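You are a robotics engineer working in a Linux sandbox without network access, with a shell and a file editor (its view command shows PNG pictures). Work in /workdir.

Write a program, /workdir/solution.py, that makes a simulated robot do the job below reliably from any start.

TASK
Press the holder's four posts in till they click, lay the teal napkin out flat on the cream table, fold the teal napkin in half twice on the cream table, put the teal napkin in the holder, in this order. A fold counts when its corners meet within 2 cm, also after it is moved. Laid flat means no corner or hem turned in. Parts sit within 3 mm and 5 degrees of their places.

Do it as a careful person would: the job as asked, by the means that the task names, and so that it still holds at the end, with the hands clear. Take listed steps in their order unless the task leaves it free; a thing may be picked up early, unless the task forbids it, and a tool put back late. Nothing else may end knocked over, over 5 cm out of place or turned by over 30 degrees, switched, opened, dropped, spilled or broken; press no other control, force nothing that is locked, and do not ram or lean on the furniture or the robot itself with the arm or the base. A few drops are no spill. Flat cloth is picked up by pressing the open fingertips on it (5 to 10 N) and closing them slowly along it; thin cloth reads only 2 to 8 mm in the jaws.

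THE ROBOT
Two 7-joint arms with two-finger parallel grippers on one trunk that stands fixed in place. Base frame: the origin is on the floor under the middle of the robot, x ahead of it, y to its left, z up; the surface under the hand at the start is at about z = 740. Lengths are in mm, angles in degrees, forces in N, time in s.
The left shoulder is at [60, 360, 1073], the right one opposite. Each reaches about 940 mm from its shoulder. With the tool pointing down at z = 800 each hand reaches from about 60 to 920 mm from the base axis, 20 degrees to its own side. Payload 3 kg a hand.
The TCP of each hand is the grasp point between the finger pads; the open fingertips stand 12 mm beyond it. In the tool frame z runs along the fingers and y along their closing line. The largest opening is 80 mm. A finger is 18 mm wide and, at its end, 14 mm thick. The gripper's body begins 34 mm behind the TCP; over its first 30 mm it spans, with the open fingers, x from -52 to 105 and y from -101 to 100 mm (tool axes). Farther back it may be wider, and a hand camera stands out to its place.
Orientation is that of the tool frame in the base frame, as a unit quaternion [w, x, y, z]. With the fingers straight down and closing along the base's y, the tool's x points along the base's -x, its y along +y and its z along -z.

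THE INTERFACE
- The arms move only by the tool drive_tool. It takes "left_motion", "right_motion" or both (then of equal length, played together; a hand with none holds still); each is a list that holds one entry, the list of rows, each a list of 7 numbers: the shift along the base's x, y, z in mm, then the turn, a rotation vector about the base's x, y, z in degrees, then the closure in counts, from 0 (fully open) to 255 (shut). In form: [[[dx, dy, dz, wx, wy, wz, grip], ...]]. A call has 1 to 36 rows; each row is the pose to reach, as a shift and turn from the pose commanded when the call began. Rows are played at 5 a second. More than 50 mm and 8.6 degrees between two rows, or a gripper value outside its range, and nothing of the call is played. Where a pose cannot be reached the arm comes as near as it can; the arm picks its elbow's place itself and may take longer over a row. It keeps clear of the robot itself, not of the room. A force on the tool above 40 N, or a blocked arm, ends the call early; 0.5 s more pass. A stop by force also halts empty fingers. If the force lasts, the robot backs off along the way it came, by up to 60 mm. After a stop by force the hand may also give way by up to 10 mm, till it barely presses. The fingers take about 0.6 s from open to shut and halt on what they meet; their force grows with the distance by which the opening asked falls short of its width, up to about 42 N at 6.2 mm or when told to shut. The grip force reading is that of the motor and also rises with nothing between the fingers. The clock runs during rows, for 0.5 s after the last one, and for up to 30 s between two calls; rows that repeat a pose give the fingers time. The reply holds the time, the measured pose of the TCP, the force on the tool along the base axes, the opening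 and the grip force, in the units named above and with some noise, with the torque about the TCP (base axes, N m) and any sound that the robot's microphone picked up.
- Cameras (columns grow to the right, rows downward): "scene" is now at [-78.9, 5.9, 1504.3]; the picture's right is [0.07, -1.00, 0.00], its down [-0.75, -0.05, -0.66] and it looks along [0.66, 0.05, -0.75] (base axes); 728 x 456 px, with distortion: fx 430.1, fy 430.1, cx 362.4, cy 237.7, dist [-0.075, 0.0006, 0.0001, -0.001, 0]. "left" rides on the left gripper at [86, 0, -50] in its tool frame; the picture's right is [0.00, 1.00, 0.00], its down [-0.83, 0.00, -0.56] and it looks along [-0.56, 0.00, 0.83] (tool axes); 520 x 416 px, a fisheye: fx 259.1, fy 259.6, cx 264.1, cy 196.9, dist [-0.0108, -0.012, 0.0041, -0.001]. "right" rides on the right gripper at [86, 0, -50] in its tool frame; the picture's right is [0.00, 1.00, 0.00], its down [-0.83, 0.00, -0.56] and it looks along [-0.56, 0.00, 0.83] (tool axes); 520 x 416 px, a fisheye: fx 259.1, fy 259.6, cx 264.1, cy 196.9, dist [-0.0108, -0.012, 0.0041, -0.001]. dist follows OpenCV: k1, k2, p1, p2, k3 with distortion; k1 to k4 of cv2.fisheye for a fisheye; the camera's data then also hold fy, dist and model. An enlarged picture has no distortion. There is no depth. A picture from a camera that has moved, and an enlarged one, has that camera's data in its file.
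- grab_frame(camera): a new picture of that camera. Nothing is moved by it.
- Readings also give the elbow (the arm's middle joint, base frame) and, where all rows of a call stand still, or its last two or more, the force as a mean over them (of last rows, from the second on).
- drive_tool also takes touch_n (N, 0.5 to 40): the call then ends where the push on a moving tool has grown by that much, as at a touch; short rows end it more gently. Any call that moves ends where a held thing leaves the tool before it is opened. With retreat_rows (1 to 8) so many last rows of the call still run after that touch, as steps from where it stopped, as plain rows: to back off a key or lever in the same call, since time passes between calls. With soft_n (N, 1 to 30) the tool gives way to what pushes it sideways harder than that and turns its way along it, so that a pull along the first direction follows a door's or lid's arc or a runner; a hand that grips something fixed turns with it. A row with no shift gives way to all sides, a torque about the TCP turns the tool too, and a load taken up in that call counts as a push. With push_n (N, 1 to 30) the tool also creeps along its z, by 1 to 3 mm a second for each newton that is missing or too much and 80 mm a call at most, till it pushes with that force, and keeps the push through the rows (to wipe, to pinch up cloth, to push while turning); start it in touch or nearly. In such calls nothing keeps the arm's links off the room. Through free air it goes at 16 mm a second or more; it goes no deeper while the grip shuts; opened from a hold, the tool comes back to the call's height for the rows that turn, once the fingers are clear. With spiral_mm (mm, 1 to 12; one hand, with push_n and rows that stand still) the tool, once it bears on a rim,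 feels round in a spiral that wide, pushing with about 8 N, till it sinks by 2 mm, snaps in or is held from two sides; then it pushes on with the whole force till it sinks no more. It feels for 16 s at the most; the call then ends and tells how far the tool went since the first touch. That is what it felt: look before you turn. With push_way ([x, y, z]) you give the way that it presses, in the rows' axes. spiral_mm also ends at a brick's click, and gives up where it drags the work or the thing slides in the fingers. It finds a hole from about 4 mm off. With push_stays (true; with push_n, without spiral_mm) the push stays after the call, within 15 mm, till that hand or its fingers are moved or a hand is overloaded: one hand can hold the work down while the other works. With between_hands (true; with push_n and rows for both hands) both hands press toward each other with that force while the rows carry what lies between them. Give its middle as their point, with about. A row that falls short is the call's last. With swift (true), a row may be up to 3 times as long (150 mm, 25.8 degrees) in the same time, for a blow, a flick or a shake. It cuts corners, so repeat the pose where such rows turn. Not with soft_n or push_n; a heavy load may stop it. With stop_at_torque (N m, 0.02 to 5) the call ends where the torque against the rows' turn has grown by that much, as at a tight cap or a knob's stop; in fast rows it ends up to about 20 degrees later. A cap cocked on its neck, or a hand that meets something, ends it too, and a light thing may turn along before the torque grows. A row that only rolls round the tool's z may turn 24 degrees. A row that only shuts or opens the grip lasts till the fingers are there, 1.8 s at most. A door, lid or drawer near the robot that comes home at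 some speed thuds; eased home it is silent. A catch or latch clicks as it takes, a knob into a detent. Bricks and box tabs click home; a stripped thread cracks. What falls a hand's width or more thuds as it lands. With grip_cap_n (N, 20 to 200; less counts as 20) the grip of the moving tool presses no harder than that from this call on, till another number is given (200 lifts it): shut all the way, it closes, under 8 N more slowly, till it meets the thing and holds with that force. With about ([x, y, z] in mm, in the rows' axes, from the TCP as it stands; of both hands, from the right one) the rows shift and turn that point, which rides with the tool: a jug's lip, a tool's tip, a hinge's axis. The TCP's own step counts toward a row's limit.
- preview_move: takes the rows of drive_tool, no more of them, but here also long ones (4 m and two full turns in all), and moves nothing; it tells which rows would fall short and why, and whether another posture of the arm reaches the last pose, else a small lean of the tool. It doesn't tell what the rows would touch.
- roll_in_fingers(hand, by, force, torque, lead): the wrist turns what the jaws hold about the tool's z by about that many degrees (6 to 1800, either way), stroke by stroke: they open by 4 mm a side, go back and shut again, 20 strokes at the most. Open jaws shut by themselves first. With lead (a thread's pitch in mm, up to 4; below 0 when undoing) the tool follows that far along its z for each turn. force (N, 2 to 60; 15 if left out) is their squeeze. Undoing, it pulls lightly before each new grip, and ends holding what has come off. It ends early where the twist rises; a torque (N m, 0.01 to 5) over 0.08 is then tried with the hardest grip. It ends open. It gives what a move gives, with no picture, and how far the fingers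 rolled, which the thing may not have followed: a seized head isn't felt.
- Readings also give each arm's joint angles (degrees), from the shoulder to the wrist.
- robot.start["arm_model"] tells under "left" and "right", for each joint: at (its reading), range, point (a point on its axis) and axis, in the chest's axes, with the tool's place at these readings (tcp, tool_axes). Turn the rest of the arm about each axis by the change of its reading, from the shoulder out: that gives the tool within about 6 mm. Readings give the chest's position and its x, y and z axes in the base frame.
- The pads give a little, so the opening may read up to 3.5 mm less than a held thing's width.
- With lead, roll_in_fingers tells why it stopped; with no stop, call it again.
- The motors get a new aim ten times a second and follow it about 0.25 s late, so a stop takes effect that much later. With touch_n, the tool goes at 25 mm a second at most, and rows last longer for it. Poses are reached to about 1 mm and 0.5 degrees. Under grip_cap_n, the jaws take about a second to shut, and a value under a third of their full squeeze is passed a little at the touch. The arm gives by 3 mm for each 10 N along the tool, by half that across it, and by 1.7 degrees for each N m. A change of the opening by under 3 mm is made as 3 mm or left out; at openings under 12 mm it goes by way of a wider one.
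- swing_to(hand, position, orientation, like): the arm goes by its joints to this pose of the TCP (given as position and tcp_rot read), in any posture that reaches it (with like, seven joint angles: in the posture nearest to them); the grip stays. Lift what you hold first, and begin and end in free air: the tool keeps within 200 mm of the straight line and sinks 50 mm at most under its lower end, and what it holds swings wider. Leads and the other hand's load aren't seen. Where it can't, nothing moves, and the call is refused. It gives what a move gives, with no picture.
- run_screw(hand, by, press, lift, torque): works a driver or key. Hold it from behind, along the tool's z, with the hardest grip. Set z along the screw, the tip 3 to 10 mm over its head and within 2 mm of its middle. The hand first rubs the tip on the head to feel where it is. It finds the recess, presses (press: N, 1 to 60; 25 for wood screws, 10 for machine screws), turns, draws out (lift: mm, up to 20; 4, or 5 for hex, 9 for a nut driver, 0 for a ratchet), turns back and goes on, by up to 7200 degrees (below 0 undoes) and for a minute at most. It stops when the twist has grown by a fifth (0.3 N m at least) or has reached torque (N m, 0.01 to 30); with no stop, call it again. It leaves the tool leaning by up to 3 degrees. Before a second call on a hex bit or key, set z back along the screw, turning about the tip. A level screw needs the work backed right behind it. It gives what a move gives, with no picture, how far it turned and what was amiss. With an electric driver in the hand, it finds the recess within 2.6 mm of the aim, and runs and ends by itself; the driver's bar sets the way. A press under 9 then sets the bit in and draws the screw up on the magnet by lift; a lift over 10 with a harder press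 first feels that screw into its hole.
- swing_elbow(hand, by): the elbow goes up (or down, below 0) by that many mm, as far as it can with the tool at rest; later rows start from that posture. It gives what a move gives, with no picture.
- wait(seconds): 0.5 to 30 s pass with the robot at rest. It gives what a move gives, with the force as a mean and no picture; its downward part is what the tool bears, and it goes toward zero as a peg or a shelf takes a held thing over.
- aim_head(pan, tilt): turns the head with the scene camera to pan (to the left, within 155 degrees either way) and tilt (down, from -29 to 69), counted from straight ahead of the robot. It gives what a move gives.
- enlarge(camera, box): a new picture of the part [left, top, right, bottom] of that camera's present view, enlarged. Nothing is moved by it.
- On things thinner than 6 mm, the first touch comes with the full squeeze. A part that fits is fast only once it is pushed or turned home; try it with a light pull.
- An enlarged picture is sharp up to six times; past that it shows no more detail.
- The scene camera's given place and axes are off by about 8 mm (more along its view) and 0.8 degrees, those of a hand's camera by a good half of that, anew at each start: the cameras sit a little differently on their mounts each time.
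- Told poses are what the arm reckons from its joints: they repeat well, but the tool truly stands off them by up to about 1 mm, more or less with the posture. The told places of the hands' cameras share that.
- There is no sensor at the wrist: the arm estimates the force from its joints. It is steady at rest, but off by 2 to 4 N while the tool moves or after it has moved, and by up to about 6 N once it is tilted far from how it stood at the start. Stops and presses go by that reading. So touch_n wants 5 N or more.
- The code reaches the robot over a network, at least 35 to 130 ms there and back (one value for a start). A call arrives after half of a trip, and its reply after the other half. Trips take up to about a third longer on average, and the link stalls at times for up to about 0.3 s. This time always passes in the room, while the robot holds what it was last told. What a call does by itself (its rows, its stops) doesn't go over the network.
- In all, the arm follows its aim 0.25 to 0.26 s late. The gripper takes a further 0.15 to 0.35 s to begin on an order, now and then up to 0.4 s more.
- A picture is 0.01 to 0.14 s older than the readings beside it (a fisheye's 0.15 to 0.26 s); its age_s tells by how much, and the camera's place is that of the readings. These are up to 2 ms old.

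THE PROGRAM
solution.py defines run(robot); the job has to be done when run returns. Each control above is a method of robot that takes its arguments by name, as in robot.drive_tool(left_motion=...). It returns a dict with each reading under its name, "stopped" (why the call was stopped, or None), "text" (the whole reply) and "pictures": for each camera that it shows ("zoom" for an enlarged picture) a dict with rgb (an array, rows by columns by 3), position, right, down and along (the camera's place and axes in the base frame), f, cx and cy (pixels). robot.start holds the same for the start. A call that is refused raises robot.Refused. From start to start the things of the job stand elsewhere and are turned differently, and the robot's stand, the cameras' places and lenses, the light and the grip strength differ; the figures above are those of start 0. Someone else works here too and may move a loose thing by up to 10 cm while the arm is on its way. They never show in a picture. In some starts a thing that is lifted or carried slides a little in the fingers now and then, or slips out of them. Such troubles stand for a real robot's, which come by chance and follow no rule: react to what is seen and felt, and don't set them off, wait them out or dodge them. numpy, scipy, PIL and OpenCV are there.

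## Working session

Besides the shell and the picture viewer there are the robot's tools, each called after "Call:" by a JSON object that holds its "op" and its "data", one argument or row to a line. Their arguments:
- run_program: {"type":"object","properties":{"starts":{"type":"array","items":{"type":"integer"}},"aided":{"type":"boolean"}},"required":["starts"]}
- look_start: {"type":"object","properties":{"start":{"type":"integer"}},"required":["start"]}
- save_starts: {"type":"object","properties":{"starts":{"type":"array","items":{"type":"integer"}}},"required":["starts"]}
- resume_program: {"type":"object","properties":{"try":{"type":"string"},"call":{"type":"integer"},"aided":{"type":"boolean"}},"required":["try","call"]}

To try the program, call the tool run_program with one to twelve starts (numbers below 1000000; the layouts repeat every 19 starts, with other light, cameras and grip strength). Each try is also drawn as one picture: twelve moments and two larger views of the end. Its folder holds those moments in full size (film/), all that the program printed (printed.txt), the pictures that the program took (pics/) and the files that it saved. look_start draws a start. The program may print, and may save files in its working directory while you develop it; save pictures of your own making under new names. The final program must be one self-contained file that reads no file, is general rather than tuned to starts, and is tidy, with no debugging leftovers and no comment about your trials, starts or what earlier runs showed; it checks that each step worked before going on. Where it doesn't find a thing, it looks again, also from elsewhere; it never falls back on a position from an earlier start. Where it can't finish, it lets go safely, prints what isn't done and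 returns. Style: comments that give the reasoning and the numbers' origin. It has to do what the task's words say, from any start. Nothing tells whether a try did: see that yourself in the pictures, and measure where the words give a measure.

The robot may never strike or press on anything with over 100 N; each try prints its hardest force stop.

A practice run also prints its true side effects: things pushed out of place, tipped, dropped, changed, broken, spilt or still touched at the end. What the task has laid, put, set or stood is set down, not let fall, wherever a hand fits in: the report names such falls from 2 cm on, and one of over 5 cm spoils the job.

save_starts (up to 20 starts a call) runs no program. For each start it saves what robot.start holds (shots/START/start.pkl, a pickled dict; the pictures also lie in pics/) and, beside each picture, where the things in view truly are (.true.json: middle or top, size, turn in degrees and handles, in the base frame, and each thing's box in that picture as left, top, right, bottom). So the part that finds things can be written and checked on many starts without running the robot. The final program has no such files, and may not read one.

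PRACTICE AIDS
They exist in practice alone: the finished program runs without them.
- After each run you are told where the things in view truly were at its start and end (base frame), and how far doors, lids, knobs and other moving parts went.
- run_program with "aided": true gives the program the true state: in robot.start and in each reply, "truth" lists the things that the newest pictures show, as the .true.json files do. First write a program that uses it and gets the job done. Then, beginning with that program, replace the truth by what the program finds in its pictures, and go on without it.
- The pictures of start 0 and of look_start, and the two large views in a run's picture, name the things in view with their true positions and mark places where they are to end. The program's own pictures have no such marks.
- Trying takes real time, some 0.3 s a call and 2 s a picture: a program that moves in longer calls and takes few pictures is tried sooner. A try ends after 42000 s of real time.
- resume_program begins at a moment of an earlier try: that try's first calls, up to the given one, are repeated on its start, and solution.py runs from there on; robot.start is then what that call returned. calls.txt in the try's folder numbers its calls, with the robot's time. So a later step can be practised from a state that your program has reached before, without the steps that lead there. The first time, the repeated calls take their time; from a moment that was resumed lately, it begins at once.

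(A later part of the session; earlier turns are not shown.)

View /workdir/v/a.png

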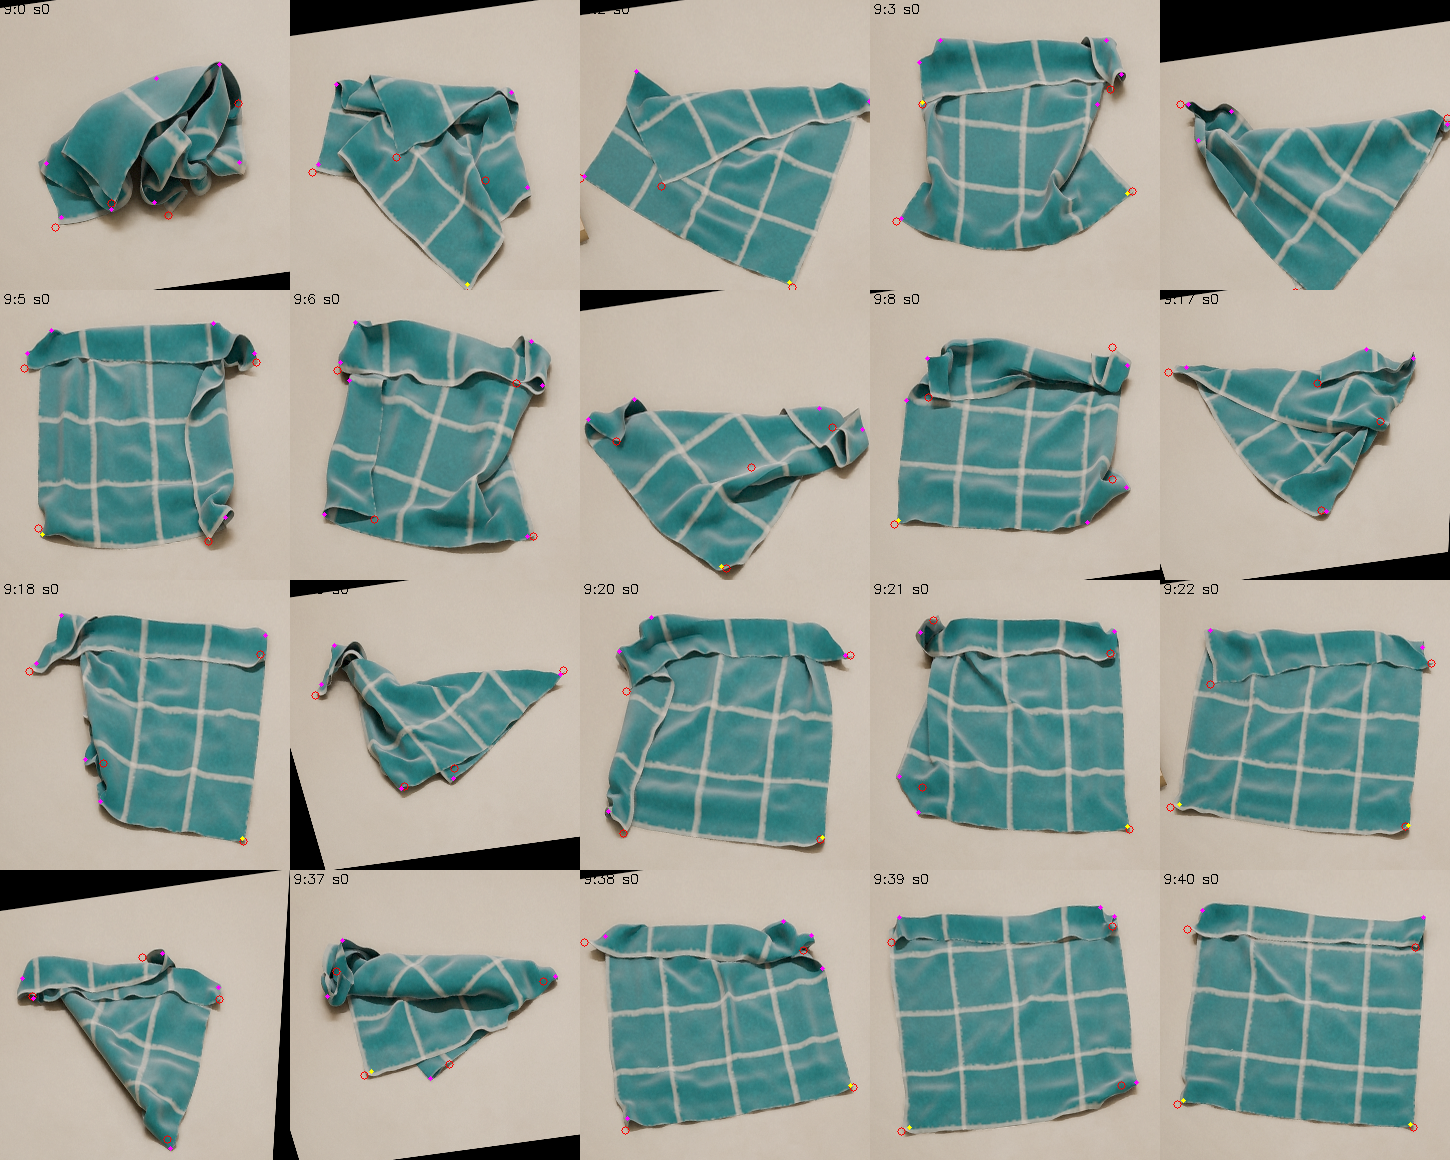

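```bash
cd /workdir && cat src/layouts.py && cat > /tmp/p1.py <<'E'
import sys; sys.path.insert(0,'/tmp')
from ed import *
G='/workdir/src/g_napkin.py'
sub(A,'''def stretch(hand, pose):
    return dist(wrist_of(hand, pose), SHOULDER[hand])


def reaches(hand, pose, spare=0.0):
    low, high = ROLL_RANGE[hand]
    return (ARM_MIN + spare <= stretch(hand, pose) <= ARM_MAX - spare
            and low <= pose.yaw - bearing(hand, pose.p) <= high)
''','''def reaches(hand, pose, spare=0.0):
    """Whether the arm gets there with its last joint in range and its elbow off the wall."""
    arm = wrist_of(hand, pose) - SHOULDER[hand]
    length, (low, high) = np.linalg.norm(arm), ROLL_RANGE[hand]
    if not (ARM_MIN + spare <= length <= ARM_MAX - spare and low <= pose.yaw - bearing(hand, pose.p) <= high):
        return False
    # The elbow stands in the arm's upright plane; a hand drawn in sends it back and outward.
    rise = math.asin(arm[2] / length) + math.acos((UPPER_ARM ** 2 + length ** 2 - FOREARM ** 2) / (2 * UPPER_ARM * length))
    return hand == "right" or SHOULDER[hand][1] + UPPER_ARM * math.cos(rise) * unit(arm[:2])[1] < ELBOW_MAX_Y
''')
sub(A,'''ARM_MAX, ARM_MIN''','''UPPER_ARM, FOREARM = 327.0, 393.0   # (arm model)
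ELBOW_MAX_Y = 405.0                 # the elbow is some 70 mm thick, and the wall on the left may stand at 515
ARM_MAX, ARM_MIN''')
sub(E_,'''    """A point of the outline: its place, the way out from it, its opening angle, and whether it is a true corner."""

    def __init__(self, place, out, opening):
        self.place, self.out, self.opening, self.true = place, out, opening, False''','''    """A point of the outline: its place, the way out from it, its opening angle, and how far round it lies."""

    def __init__(self, place, out, opening, along):
        self.place, self.out, self.opening, self.along = place, out, opening, along
        self.true = False   # whether it is one of the napkin's own corners''')
sub(E_,"unit(-back[i] - ahead[i]), opening[i])","unit(-back[i] - ahead[i]), opening[i], 2.0 * i)")
sub(E_,"            self.mask = chart.mask(self.points)\n","            self.mask, self.girth = chart.mask(self.points), way[-1]\n")

# hands
sub(F,'''    With a sweep, the hand shifts that way as they close, so that one finger stands still and the other rakes.
    """

    def __init__(self, place, angle, jaws=PINCH_JAWS, sweep=(0.0, 0.0), slack=0, push=PINCH_PUSH):
        self.place, self.angle, self.jaws, self.slack, self.push = np.array(place), angle, jaws, slack, push
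        self.sweep = np.array(sweep) * jaws / 2
''','''    The hand shifts by `sweep` as they close; at half the jaws' width one finger stands still and the other rakes.
    With no push, they close just over the cloth, round something that stands up from it.
    """

    def __init__(self, place, angle, jaws=PINCH_JAWS, sweep=(0.0, 0.0), slack=0, push=PINCH_PUSH):
        self.place, self.angle, self.jaws, self.slack, self.push = np.array(place), angle, jaws, slack, push
        self.sweep = np.array(sweep)
''')
sub(F,'''        self.rig.go({h: pose.moved(10 * UP) for h, pose in poses.items()}, speed=40)
        self.press(push, poses)
''','''        self.rig.go({h: pose.moved((10 if push else HOVER(self.room)) * UP) for h, pose in poses.items()}, speed=40)
        if push:
            self.press(push, poses)
''')
sub(F,"poses}, 8, push_n=push, push_way=STRAIGHT_DOWN)\n","poses}, 8,\n                       **(dict(push_n=push, push_way=STRAIGHT_DOWN) if push else {}))\n")
sub(F,'''            if max(np.linalg.norm(self.rig.force(hand)) for hand in now) > 25:''','''            if "blocked" in str(reply["stopped"]) or max(np.linalg.norm(self.rig.force(hand)) for hand in now) > 25:''')
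between(F,"    def draw_taut(",None,'''    def draw_taut(self, most, ease):
        """Parts the hands slowly till the cloth pulls, and eases off, or till they are `most` apart."""
        hold = Hold(self.poses())

        def part(by, **options):
            way = at(left_of(heading(hold.angle)) * by / 2, 0)
            return self.rig.go({h: pose.moved(SIDE[h] * way) for h, pose in self.poses().items()}, **options)

        if len(self.pinches) == 2 and hold.gap < most and part(most - hold.gap, speed=14, touch_n=6)["stopped"]:
            f = [self.rig.force(h)[1] for h in HANDS]  # DEV
            part(-ease, speed=40)
            log("  taut", round(hold.gap), round(Hold(self.poses()).gap), np.array(f), np.array([self.rig.force(h)[1] for h in HANDS]))  # DEV

    def let_go(self, shifts=None):
        """Opens the jaws and rises; if the hands were held up on their way, they first set the cloth down."""
        low = {h: pose.at_height(self.room.level_at(pose.p) + TIP + 14) for h, pose in self.poses().items()}
        low = {h: pose if self.clear(h, pose) else pose.at_height(TRAVEL_Z - 55) for h, pose in low.items()}
        if any(self.holds(h) and self.rig.pose(h).p[2] > pose.p[2] + 25 for h, pose in low.items()):
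            self.rig.go(low, speed=90)
        self.work_jaws(max(pinch.jaws for pinch in self.pinches.values()),
                       shifts or {h: -pinch.sweep for h, pinch in self.pinches.items()}, 6)
        self.shift(40 * UP, speed=80)
        self.rig.go({h: pose.at_height(max(pose.p[2], TRAVEL_Z + 55)) for h, pose in self.poses().items()})
''')

between(G,"    def lay_way(","    # -- laying it flat --",'''    def lay_way(self, hold, end, angle, length, hang, way=1):
        """The way that lifts a cloth of that length, which hangs `hang` deep, and lays it down behind the hands.

        They stop at `end`. Where the reach allows, the hem first touches on a slope of 1 in 3, so it trails and
        cannot tuck under; from then on the hands go ahead faster than they sink, which draws the cloth straight.
        """
        ahead = way * heading(angle)
        for lead in (125, 90, 60, 35, 10):
            start = end - (length + lead) * ahead
            if start[0] > NEAREST_X and hold.poses(start, TOUCH_Z + hang + 35, angle):
                break
        marks = ((length + lead, hang + 5), (length - 25, hang - 50), (55, 32), (22, 9), (0, 8))
        return (hold.lift_way(start, TOUCH_Z + hang + 35, angle),
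                [hold.poses(end - back * ahead, TOUCH_Z + z, angle) for back, z in marks])

''')
between(G,"    def tip_worth(","    def open_further(",'''    def tip_worth(self, tip):
        """How likely a tip is one of the napkin's corners; they hang lowest, so they trail when it is laid down."""
        behind = 0.0 if self.laid is None else (self.laid[0] - tip.place) @ self.laid[1]
        return (3.0 if tip.true else np.interp(tip.opening, (60, 100, 140), (1.6, 1.0, 0.2))) + np.interp(behind, (70, 220), (0, 2))

    def pair_worth(self, outline, a, b):
        """How likely two tips are the ends of one hem; from those the napkin hangs flat."""
        span, line = dist(a.place, b.place), unit(b.place - a.place)
        worth = self.tip_worth(a) + self.tip_worth(b) + np.interp(span, (150, 340, 390, 430), (0, 1.5, 1.5, -3))
        # Between opposite corners the outline is much longer than a hem.
        worth += np.interp(abs(wrap(a.along - b.along, outline.girth)), (400, 480), (0, -5))
        # A true corner's hems run off at 135 degrees to its way out.
        return worth + sum(np.interp(tip.out @ way, (-0.96, -0.86, -0.5, -0.2), (-2, 1.5, 1.5, 0))
                           for tip, way in ((a, line), (b, -line)) if tip.true)

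    def tip_pinch(self, tip):
        return Pinch(tip.place - 28 * tip.out, angle_of(tip.out) + 90, slack=60)

    def hem_pinches(self, left, right, inward):
        """Each hand rakes its corner along the hem, so that nothing is left beyond the fingers to turn over."""
        along = unit(left.place - right.place)
        return {hand: Pinch(tip.place - SIDE[hand] * (PINCH_JAWS / 2 + 3) * along + 4 * inward,
                            angle_of(inward), sweep=-SIDE[hand] * along * PINCH_JAWS / 2)
                for hand, tip in (("left", left), ("right", right))}

    def moves(self, outline):
        """(worth, pinches, angle, way) of the ways to take the napkin up and lay it down more open.

        An edge is drawn the way it faces, so the cloth doesn't turn over in the fingers.
        """
        moves = []
        for left, right in itertools.permutations(outline.tips, 2):
            span, angle = dist(left.place, right.place), wrap(angle_of(left.place - right.place) - 90)
            pinches = {"left": self.tip_pinch(left), "right": self.tip_pinch(right)}
            # The arms need more room when one hand is behind the other, and most with the right one ahead.
            if dist(*(pinch.place for pinch in pinches.values())) < np.interp(angle, (-60, -30, 35, 60), (260, 165, 165, 210)):
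                continue
            if -60 < angle < 100:
                worth = self.pair_worth(outline, left, right) - abs(angle) / 50
                way = 1 if ((left.place + right.place) / 2 - outline.middle) @ heading(angle) > 0 else -1
                moves.append((worth, pinches, 0, way))
                if 300 < span < 385 and max(left.opening, right.opening) < 115 and outline.area > 0.6 * NAPKIN ** 2:
                    moves.append((worth + 2, self.hem_pinches(left, right, -way * heading(angle)), 0, way))
        for tip, hand, angle in itertools.product(outline.tips, HANDS, (-35, -15)):
            moves.append((self.tip_worth(tip) - 1.5 - angle / 70, {hand: self.tip_pinch(tip)}, angle, 1))
        # Some chance keeps a move that achieved nothing from coming again and again.
        return sorted(moves, key=lambda move: -move[0] - 0.6 * self.chance.random())

    def spread(self, outline, pinches, angle, way):
        """Takes the napkin up by those pinches, draws it taut and lays it down; False if no way is found."""
        hands = self.hands
        size = (350.0, 320.0) if len(pinches) == 2 else (450.0, 420.0)
        end = np.array([max(780, self.near + 400) if way > 0 else max(400, self.near + 20), self.lane])
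        end[1] += 200 * heading(angle)[1]

        def route(hold):
            lift = self.lay_way(hold, end, angle, *size, way)[0]
            hold.gap = hold.gap and max(hold.gap, 290.0 if any(pinches["left"].sweep) else WIDEST_HOLD)
            return lift + self.lay_way(hold, end, angle, *size, way)[1]

        poses = hands.plan(pinches, route)
        if poses is None:
            return False
        log(" move", "hem" if any(next(iter(pinches.values())).sweep) else "tips", way, {h: p.place.astype(int) for h, p in pinches.items()})  # DEV
        sights = self.sight(outline, pinches, poses)
        if sights is None:
            return True
        poses = {hand: pose.moved(at(sights[hand][1], 0)) for hand, pose in poses.items()}
        hands.pinch(poses)
        for hand, pose in poses.items():
            deeper = pose.moved(at(12 * unit(outline.middle - pose.p[:2]), 0))
            if not hands.holds(hand) and hands.clear(hand, deeper, 56.0):
                hands.pinch({hand: deeper}, 56.0)
        if all(map(hands.holds, poses)):
            if hands.carry(route(Hold(hands.poses()))[:5], 200):
                hands.draw_taut(WIDEST_HOLD, 8.0)
            log("  hang", round(Hold(hands.poses()).gap), [self.rig.width(h) for h in poses], told(self.rig))  # DEV
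            hands.carry(self.lay_way(Hold(hands.poses()), end, angle, *size, way)[1], 150)
            self.laid = end, way * heading(angle)
        hands.let_go()
        return True

''')
sub(G,"        self.last_held = []\n","        self.laid = None    # where the hands last let go, and the way they were going\n")
between(G,"    def fold(self","    def fold_first(",'''    def fold(self, outline, across, insets, jaws, middle, angle, order=(HANDS,)):
        """Halves the napkin: both hands pinch the crease and lift it, so the halves hang together, and lay it down.

        `across` is about the direction square to the crease. The folded cloth comes to lie round `middle`,
        with the crease toward `angle`. False if nothing was moved.
        """
        hands = self.hands
        ahead = outline.side(across)[0]
        along, reach = outline.side(across + 90)

        def route(hold):
            return sum(self.lay_way(hold, middle + 73 * heading(angle), angle, NAPKIN / 2 - 5, FOLD_HANG), [])

        for inset in insets:
            pinches = {hand: Pinch(outline.box[:2] + SIDE[hand] * (reach - inset[hand]) * along, angle_of(along), jaws, push=9)
                       for hand in HANDS}
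            poses = hands.plan(pinches, route)
            if poses and (inset is insets[-1] or not any(pose.tilt for pose in poses.values())):
                break
        sights = poses and self.sight(outline, pinches, poses)
        if not sights:
            log("  no fold", poses)  # DEV
            return False
        # The napkin's middle runs along one edge of its middle line: the edge toward the bordered hem.
        offset = LINE / 2 * outline.bordered_way(ahead)
        for hand, (view, shift) in sights.items():
            place = pinches[hand].place + shift
            line = find_line(view, self.room.cream[hand], place - SIDE[hand] * 10 * along, ahead)
            place = place + offset + (0 if line is None else (line - place) @ ahead * ahead)
            poses[hand] = poses[hand].moved(at(place - pinches[hand].place, 0))
        self.rim = 6.0 if offset @ heading(Hold(poses).angle) > 0 else 0.0
        log("  centring", centring(self.rig, poses, ahead, offset), order)  # DEV
        for group in order:
            held = hands.pinch({hand: poses[hand] for hand in group})
            if len(group) == 1: keep(self.room, "seq", self.rig.look("left"), "left")  # DEV
            if not held:
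                break
        self.lay_folded(route, jaws, angle, 110)
        return True

    def lay_folded(self, route, jaws, angle, speed):
        """Lifts the pinched crease and lays the cloth down along a route."""
        hands = self.hands
        if all(map(hands.holds, HANDS)):
            way = route(Hold(hands.poses()))
            hands.carry(way[:5], 120, rest=4)
            for h in HANDS: keep(self.room, "hang", self.rig.look(h), h)  # DEV
            log("  hang", [self.rig.width(h) for h in HANDS], told(self.rig))  # DEV
            if TAUT(self.room):  # DEV
                hands.draw_taut(Hold(hands.poses()).gap + 16, 3.0); self.rig.look("left"); log("  hang", round(Hold(hands.poses()).gap), told(self.rig)); way = route(Hold(hands.poses()))  # DEV
            hands.carry(way[5:], speed)
        # The trailing fingers stand still as the jaws open, so the crease falls forward.
        hands.let_go(dict.fromkeys(HANDS, jaws / 2 * heading(angle)))

''')
sub(G,"72.0, np.array([575.0, 165.0]), 0)","72.0, np.array([575.0, 165.0]), 0, ORDER(self.room))")
sub(G,"NEAREST_X = 310.0","FOLD_HANG = 170.0       # how deep a half hangs under the fingertips, less what is in the jaws\nNEAREST_X = 310.0")
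between(G,"    def load(self","    def is_loaded(",'''    def take_crease(self, outline, facing, spacing, route, angle, speed):
        """Takes the folded napkin up by its crease, which stands up aslant, and lays it down along a route."""
        hands = self.hands
        out, reach = outline.side(facing)
        for jaws, depth, sweep, push in CREASE(self.room):
            log("  crease", jaws, depth, sweep, push, "rim", self.rim)  # DEV
            inward = (depth - self.rim) * -out
            pinches = {hand: Pinch(outline.box[:2] + reach * out + inward + SIDE[hand] * spacing * left_of(out),
                                   angle_of(out) + 90, jaws, -sweep * out, push=push) for hand in HANDS}
            poses = hands.plan(pinches, route)
            sights = poses and self.sight(outline, pinches, poses)
            if not sights:
                log("  no crease", poses)  # DEV
                return False
            for hand, (view, shift) in sights.items():
                guess = pinches[hand].place - inward + shift
                edge = find_edge(view, self.room.cream[hand], guess, out)
                log("  edge", guess, edge)  # DEV
                poses[hand] = poses[hand].moved(at((guess if edge is None else edge) + inward - pinches[hand].place, 0))
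            held = hands.pinch(poses)
            for h in HANDS: keep(self.room, "crease", self.rig.look(h), h)  # DEV
            self.lay_folded(route, jaws, angle, speed)
            if held:
                break
        return True

    def lay_again(self, outline, middle, angle, spacing):
        def route(hold):
            return sum(self.lay_way(hold, middle + 80 * heading(angle), angle, NAPKIN / 2 - 5, FOLD_HANG + 5), [])

        return self.take_crease(outline, angle, spacing, route, angle, 110)

    def load(self, outline):
        """Lays the napkin down between the posts; its hems come down just behind the nearest one."""
        holder = self.room.holder
        angle = wrap(holder[2], 90)
        hang = FOLD_HANG
        marks = ((-95, hang + 70), (-102, hang + 5), (-55, hang - 15), (0, 112), (60, 38), (85, 14))

        def route(hold):
            lay = [hold.poses(holder[:2] + s * heading(angle), HOLDER_Z + TIP + z, angle) for s, z in marks]
            lift = hold.lift_way(holder[:2] + marks[0][0] * heading(angle), HOLDER_Z + TIP + marks[0][1], angle)
            return [hold.poses(hold.middle, HOLDER_Z + TIP + marks[0][1], hold.angle)] + [
                poses and {h: pose.at_height(HOLDER_Z + TIP + marks[0][1]) for h, pose in poses.items()} for poses in lift[1:]] + lay[1:]

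        return self.take_crease(outline, 0, 75, route, angle, 70)

''')
E
python /tmp/p1.py; grep -n "stretch(" src/[a-h]_*.py; cat src/d_posts.py | sed -n 1,371p | head -0; grep -n "sweep" src/*_*.py | cut -c1-140
```

```text
import json, numpy as np
def layout(i):
    th={}; posts=[]
    for c in ['scene','left','right']:
        for x in json.load(open(f'/workdir/shots/{i}/pics/000_{c}.true.json'))['things']:
            if 'post' in x['name']:
                if x['centre'] not in posts: posts.append(x['centre'])
            else: th[x['name']]=x
    th['posts']=posts
    return th
def rect(c,size,yaw):
    a=np.radians(yaw); u=np.array([np.cos(a),np.sin(a)]); v=np.array([-u[1],u[0]])
    return np.array([np.array(c[:2])+sx*u*size[0]/2+sy*v*size[1]/2 for sx,sy in [(-1,-1),(1,-1),(1,1),(-1,1)]])
src/f_cloth.py:13:    The hand shifts by `sweep` as they close; at half the jaws' width one finger stands still and the other rakes.
src/f_cloth.py:17:    def __init__(self, place, angle, jaws=PINCH_JAWS, sweep=(0.0, 0.0), slack=0, push=PINCH_PUSH):
src/f_cloth.py:19:        self.sweep = np.array(sweep)
src/f_cloth.py:161:        self.work_jaws(0.0, {h: self.pinches[h].sweep for h in poses}, 8,
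src/f_cloth.py:207:                       shifts or {h: -pinch.sweep for h, pinch in self.pinches.items()}, 6)
src/g_napkin.py:105:                            angle_of(inward), sweep=-SIDE[hand] * along * PINCH_JAWS / 2)
src/g_napkin.py:140:            hold.gap = hold.gap and max(hold.gap, 290.0 if any(pinches["left"].sweep) else WIDEST_HOLD)
src/g_napkin.py:146:        log(" move", "hem" if any(next(iter(pinches.values())).sweep) else "tips", way, {h: p.place.astype(int) for h, p
src/g_napkin.py:252:        for jaws, depth, sweep, push in CREASE(self.room):
src/g_napkin.py:253:            log("  crease", jaws, depth, sweep, push, "rim", self.rim)  # DEV
src/g_napkin.py:256:                                   angle_of(out) + 90, jaws, -sweep * out, push=push) for hand in HANDS}
```

```bash
cd /workdir && python - <<'E'
import sys; sys.path.insert(0,'/tmp'); sys.path.insert(0,'src')
from ed import *
from layouts import layout
H=[layout(i)['napkin holder']['centre'][:2] for i in range(19)]
print(H)
between('src/zdev.py','IRON=',None,f'''HOLDERS=np.array({[[int(a),int(b)] for a,b in H]})
def K(room): return int(np.argmin(np.linalg.norm(HOLDERS-room.home[:2],axis=1)))
TAUT=lambda room: K(room)%2
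ORDER=lambda room: (("right",),("left",)) if K(room)//2%2 else (HANDS,)
HOVER=lambda room: 7
VAR=[0]
CREASE=lambda room: ([(34,9,5,0),(44,7,22,7)],[(38,1,17,5),(44,7,22,7)])[VAR[0]%2]
''')
E
cat > src/z15.py <<'E'
def stretch_out(n,o):
    room,hands,rig=n.room,n.hands,n.rig; C=corners(rig)
    if C is None: return
    i=0 if dist(C[0],C[2])<dist(C[1],C[3]) else 1
    a,b=sorted((C[i,:2],C[i+2,:2]),key=lambda c:-c[1]); u=unit(a-b)
    pinches={'left':Pinch(a-45*u,0,0.0,slack=60),'right':Pinch(b+45*u,0,0.0,slack=60)}
    poses=hands.plan(pinches,lambda hold:[hold.poses(hold.middle,800,hold.angle)])
    if not poses or not hands.hover(pinches,poses): return log('  no stretch')
    rig.go({h:p.moved(30*UP) for h,p in poses.items()},speed=150); rig.go({h:p.moved(10*UP) for h,p in poses.items()},speed=40)
    hands.press(5,poses); hands.work_jaws(0.0,{h:SIDE[h]*u*16 for h in HANDS},8,push_n=5,push_way=STRAIGHT_DOWN)
    rig.look('left'); log('  stretched',[rig.force(h) for h in HANDS],told(rig))
    hands.shift(40*UP,speed=80)
def run(robot):
    room=Room(robot); rig=room.rig
    try:
        if not (room.survey() or room.survey()): raise Trouble('holes')
        Posts(room).run(); log('posts done',rig.now['time_s'])
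        n=Napkin(room); n.clear_lane(); k=K(room); log('layout',k)
        for i in range(13):
            o=n.see('s0')
            if n.is_flat(o): break
            n.open_further(o)
        else: raise Trouble('not flat')
        log('FLAT after',i)
        if k%3==0: rig.wait(30); o=n.see('waited')
        if k%3==1: stretch_out(n,o); o=n.see('stretched')
        n.fold_first(o) or n.fold_first(n.see('again')); o=n.see('s1')
        C=corners(rig); d=sorted(dist(C[j],C[j-1]) for j in range(4))
        if d[1]>17: n.lay_again(o,np.array([max(575,n.near+215),n.lane-20]),-50,160); o=n.see('s1b')
        n.fold_second(o) or n.fold_second(n.see('again')); o=n.see('s2')
        for v in (0,1):
            VAR[0]=v; n.lay_again(o,np.array([575.,165.]),0,75); o=n.see('s2'+'hr'[v])
        VAR[0]=0; n.fetch_holder(); n.load(n.see('fetched')); n.see('s3',HOLDER_Z+6)
    except Trouble as e: print('trouble',e)
    if room.home is not None: room.slide_holder(room.home)
    room.park()
E
python src/build.py z15.py && python - <<'E'
import sys; sys.path.insert(0,'/workdir/src')
from dev import *
import time
m=load_mod()
# offline check of the planner on the saved views
D=[d for d in pickle.load(open('/workdir/runs/042_start9/seen.pkl','rb')) if d['camera']=='scene']
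class Rig0:
    def pose(s,h): return m.PARK[h]
    def can_follow(s,w): return True
room=m.Room.__new__(m.Room); room.rig=Rig0(); room.table,room.holder,room.block=D[0]['table'],D[0]['holder'],D[0]['block']
n=m.Napkin(room); n.lane=87.
m.log=lambda *a: print('    ',*a)
n.sight=lambda *a: None
for i in list(range(0,10))+[13,14,15,17,18,19,20,21,23,25,27]:
    d=D[i]; o=m.Outline(m.View(d['picture'],d['mount']),d['cream'],d['table']); n.laid=None if i in(0,13) else (np.array([780.,87]),np.array([1.,0])) if i not in (23,25,27) else (np.array([400.,87]),np.array([-1.,0]))
    t=time.time(); print(i,np.array(d['truth']['own_corners'])[:,:2].astype(int).tolist(),end=''); n.open_further(o); 
    if time.time()-t>1: print('   slow',round(time.time()-t,1))
E
```

```text
[[604.0, -82.0], [653.0, -169.0], [452.0, -187.0], [489.0, -148.0], [570.0, -197.0], [602.0, -277.0], [557.0, -118.0], [490.0, -12.0], [662.0, -166.0], [627.0, -216.0], [660.0, -147.0], [669.0, -214.0], [530.0, -87.0], [694.0, -195.0], [519.0, -75.0], [468.0, -175.0], [546.0, -122.0], [789.0, -148.0], [729.0, -228.0]]
2056 lines
0 [[520, 113], [644, 35], [511, 170], [506, 239]]      move tips -1 {'left': array([570, 221]), 'right': array([593,  57])}
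1 [[503, 15], [671, -12], [706, 120], [683, 244]]      move tips -1 {'left': array([709, 211]), 'right': array([545,  15])}
2 [[759, -112], [499, 14], [668, 347], [652, 217]]      move hem -1 {'left': array([663, 314]), 'right': array([520,  39])}
3 [[738, -40], [731, 227], [569, 266], [610, -73]]      move tips -1 {'left': array([580, 231]), 'right': array([609, -37])}
4 [[522, 110], [770, 271], [503, 75], [773, -115]]      move tips -1 {'left': array([536,  76]), 'right': array([765, -87])}
5 [[503, -30], [531, 218], [759, 237], [758, -99]]      move tips -1 {'left': array([544, 195]), 'right': array([561, -32])}
6 [[728, -4], [756, 234], [556, 184], [533, -26]]      move tips -1 {'left': array([577, 226]), 'right': array([550,   4])}
7 [[750, -53], [733, 56], [753, 237], [580, 88]]      move tips -1 {'left': array([623,  99]), 'right': array([771, -72])}
8 [[783, -41], [626, -43], [561, 279], [731, 224]]      move tips -1 {'left': array([586, 252]), 'right': array([615, -35])}
9 [[539, -149], [725, -64], [748, 250], [492, 216]]      move hem -1 {'left': array([513, 187]), 'right': array([ 546, -114])}
13 [[499, 253], [520, 216], [487, 241], [511, 254]]      move tips 1 {'left': array([537,  89])}
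14 [[791, 212], [646, 60], [593, 70], [570, -19]]      move tips -1 {'left': array([792, 171]), 'right': array([603, -32])}
15 [[772, 267], [737, 68], [716, 2], [778, -59]]      move tips -1 {'left': array([798, 229]), 'right': array([737, -58])}
17 [[797, 297], [567, 54], [762, 60], [707, -38]]      move tips -1 {'left': array([797, 241]), 'right': array([602,  58])}
18 [[741, 254], [754, -79], [495, -56], [612, 147]]      move tips -1 {'left': array([568, 126]), 'right': array([524, -38])}
19 [[759, 288], [642, 56], [789, -125], [613, 140]]      move tips -1 {'left': array([636, 140]), 'right': array([790, -94])}
20 [[519, 237], [504, -39], [758, -81], [724, 234]]      move hem -1 {'left': array([554, 233]), 'right': array([524, -19])}
21 [[755, 201], [750, -50], [498, -78], [565, 231]]      move tips -1 {'left': array([580, 237]), 'right': array([524, -55])}
23 [[377, 258], [383, -83], [744, -104], [737, 261]]      move hem 1 {'left': array([739, 227]), 'right': array([739, -71])}
25 [[399, 250], [385, -78], [729, -112], [743, 261]]      move hem 1 {'left': array([739, 220]), 'right': array([725, -79])}
27 [[388, 229], [390, -82], [751, -89], [736, 283]]      move hem 1 {'left': array([738, 245]), 'right': array([745, -57])}
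```

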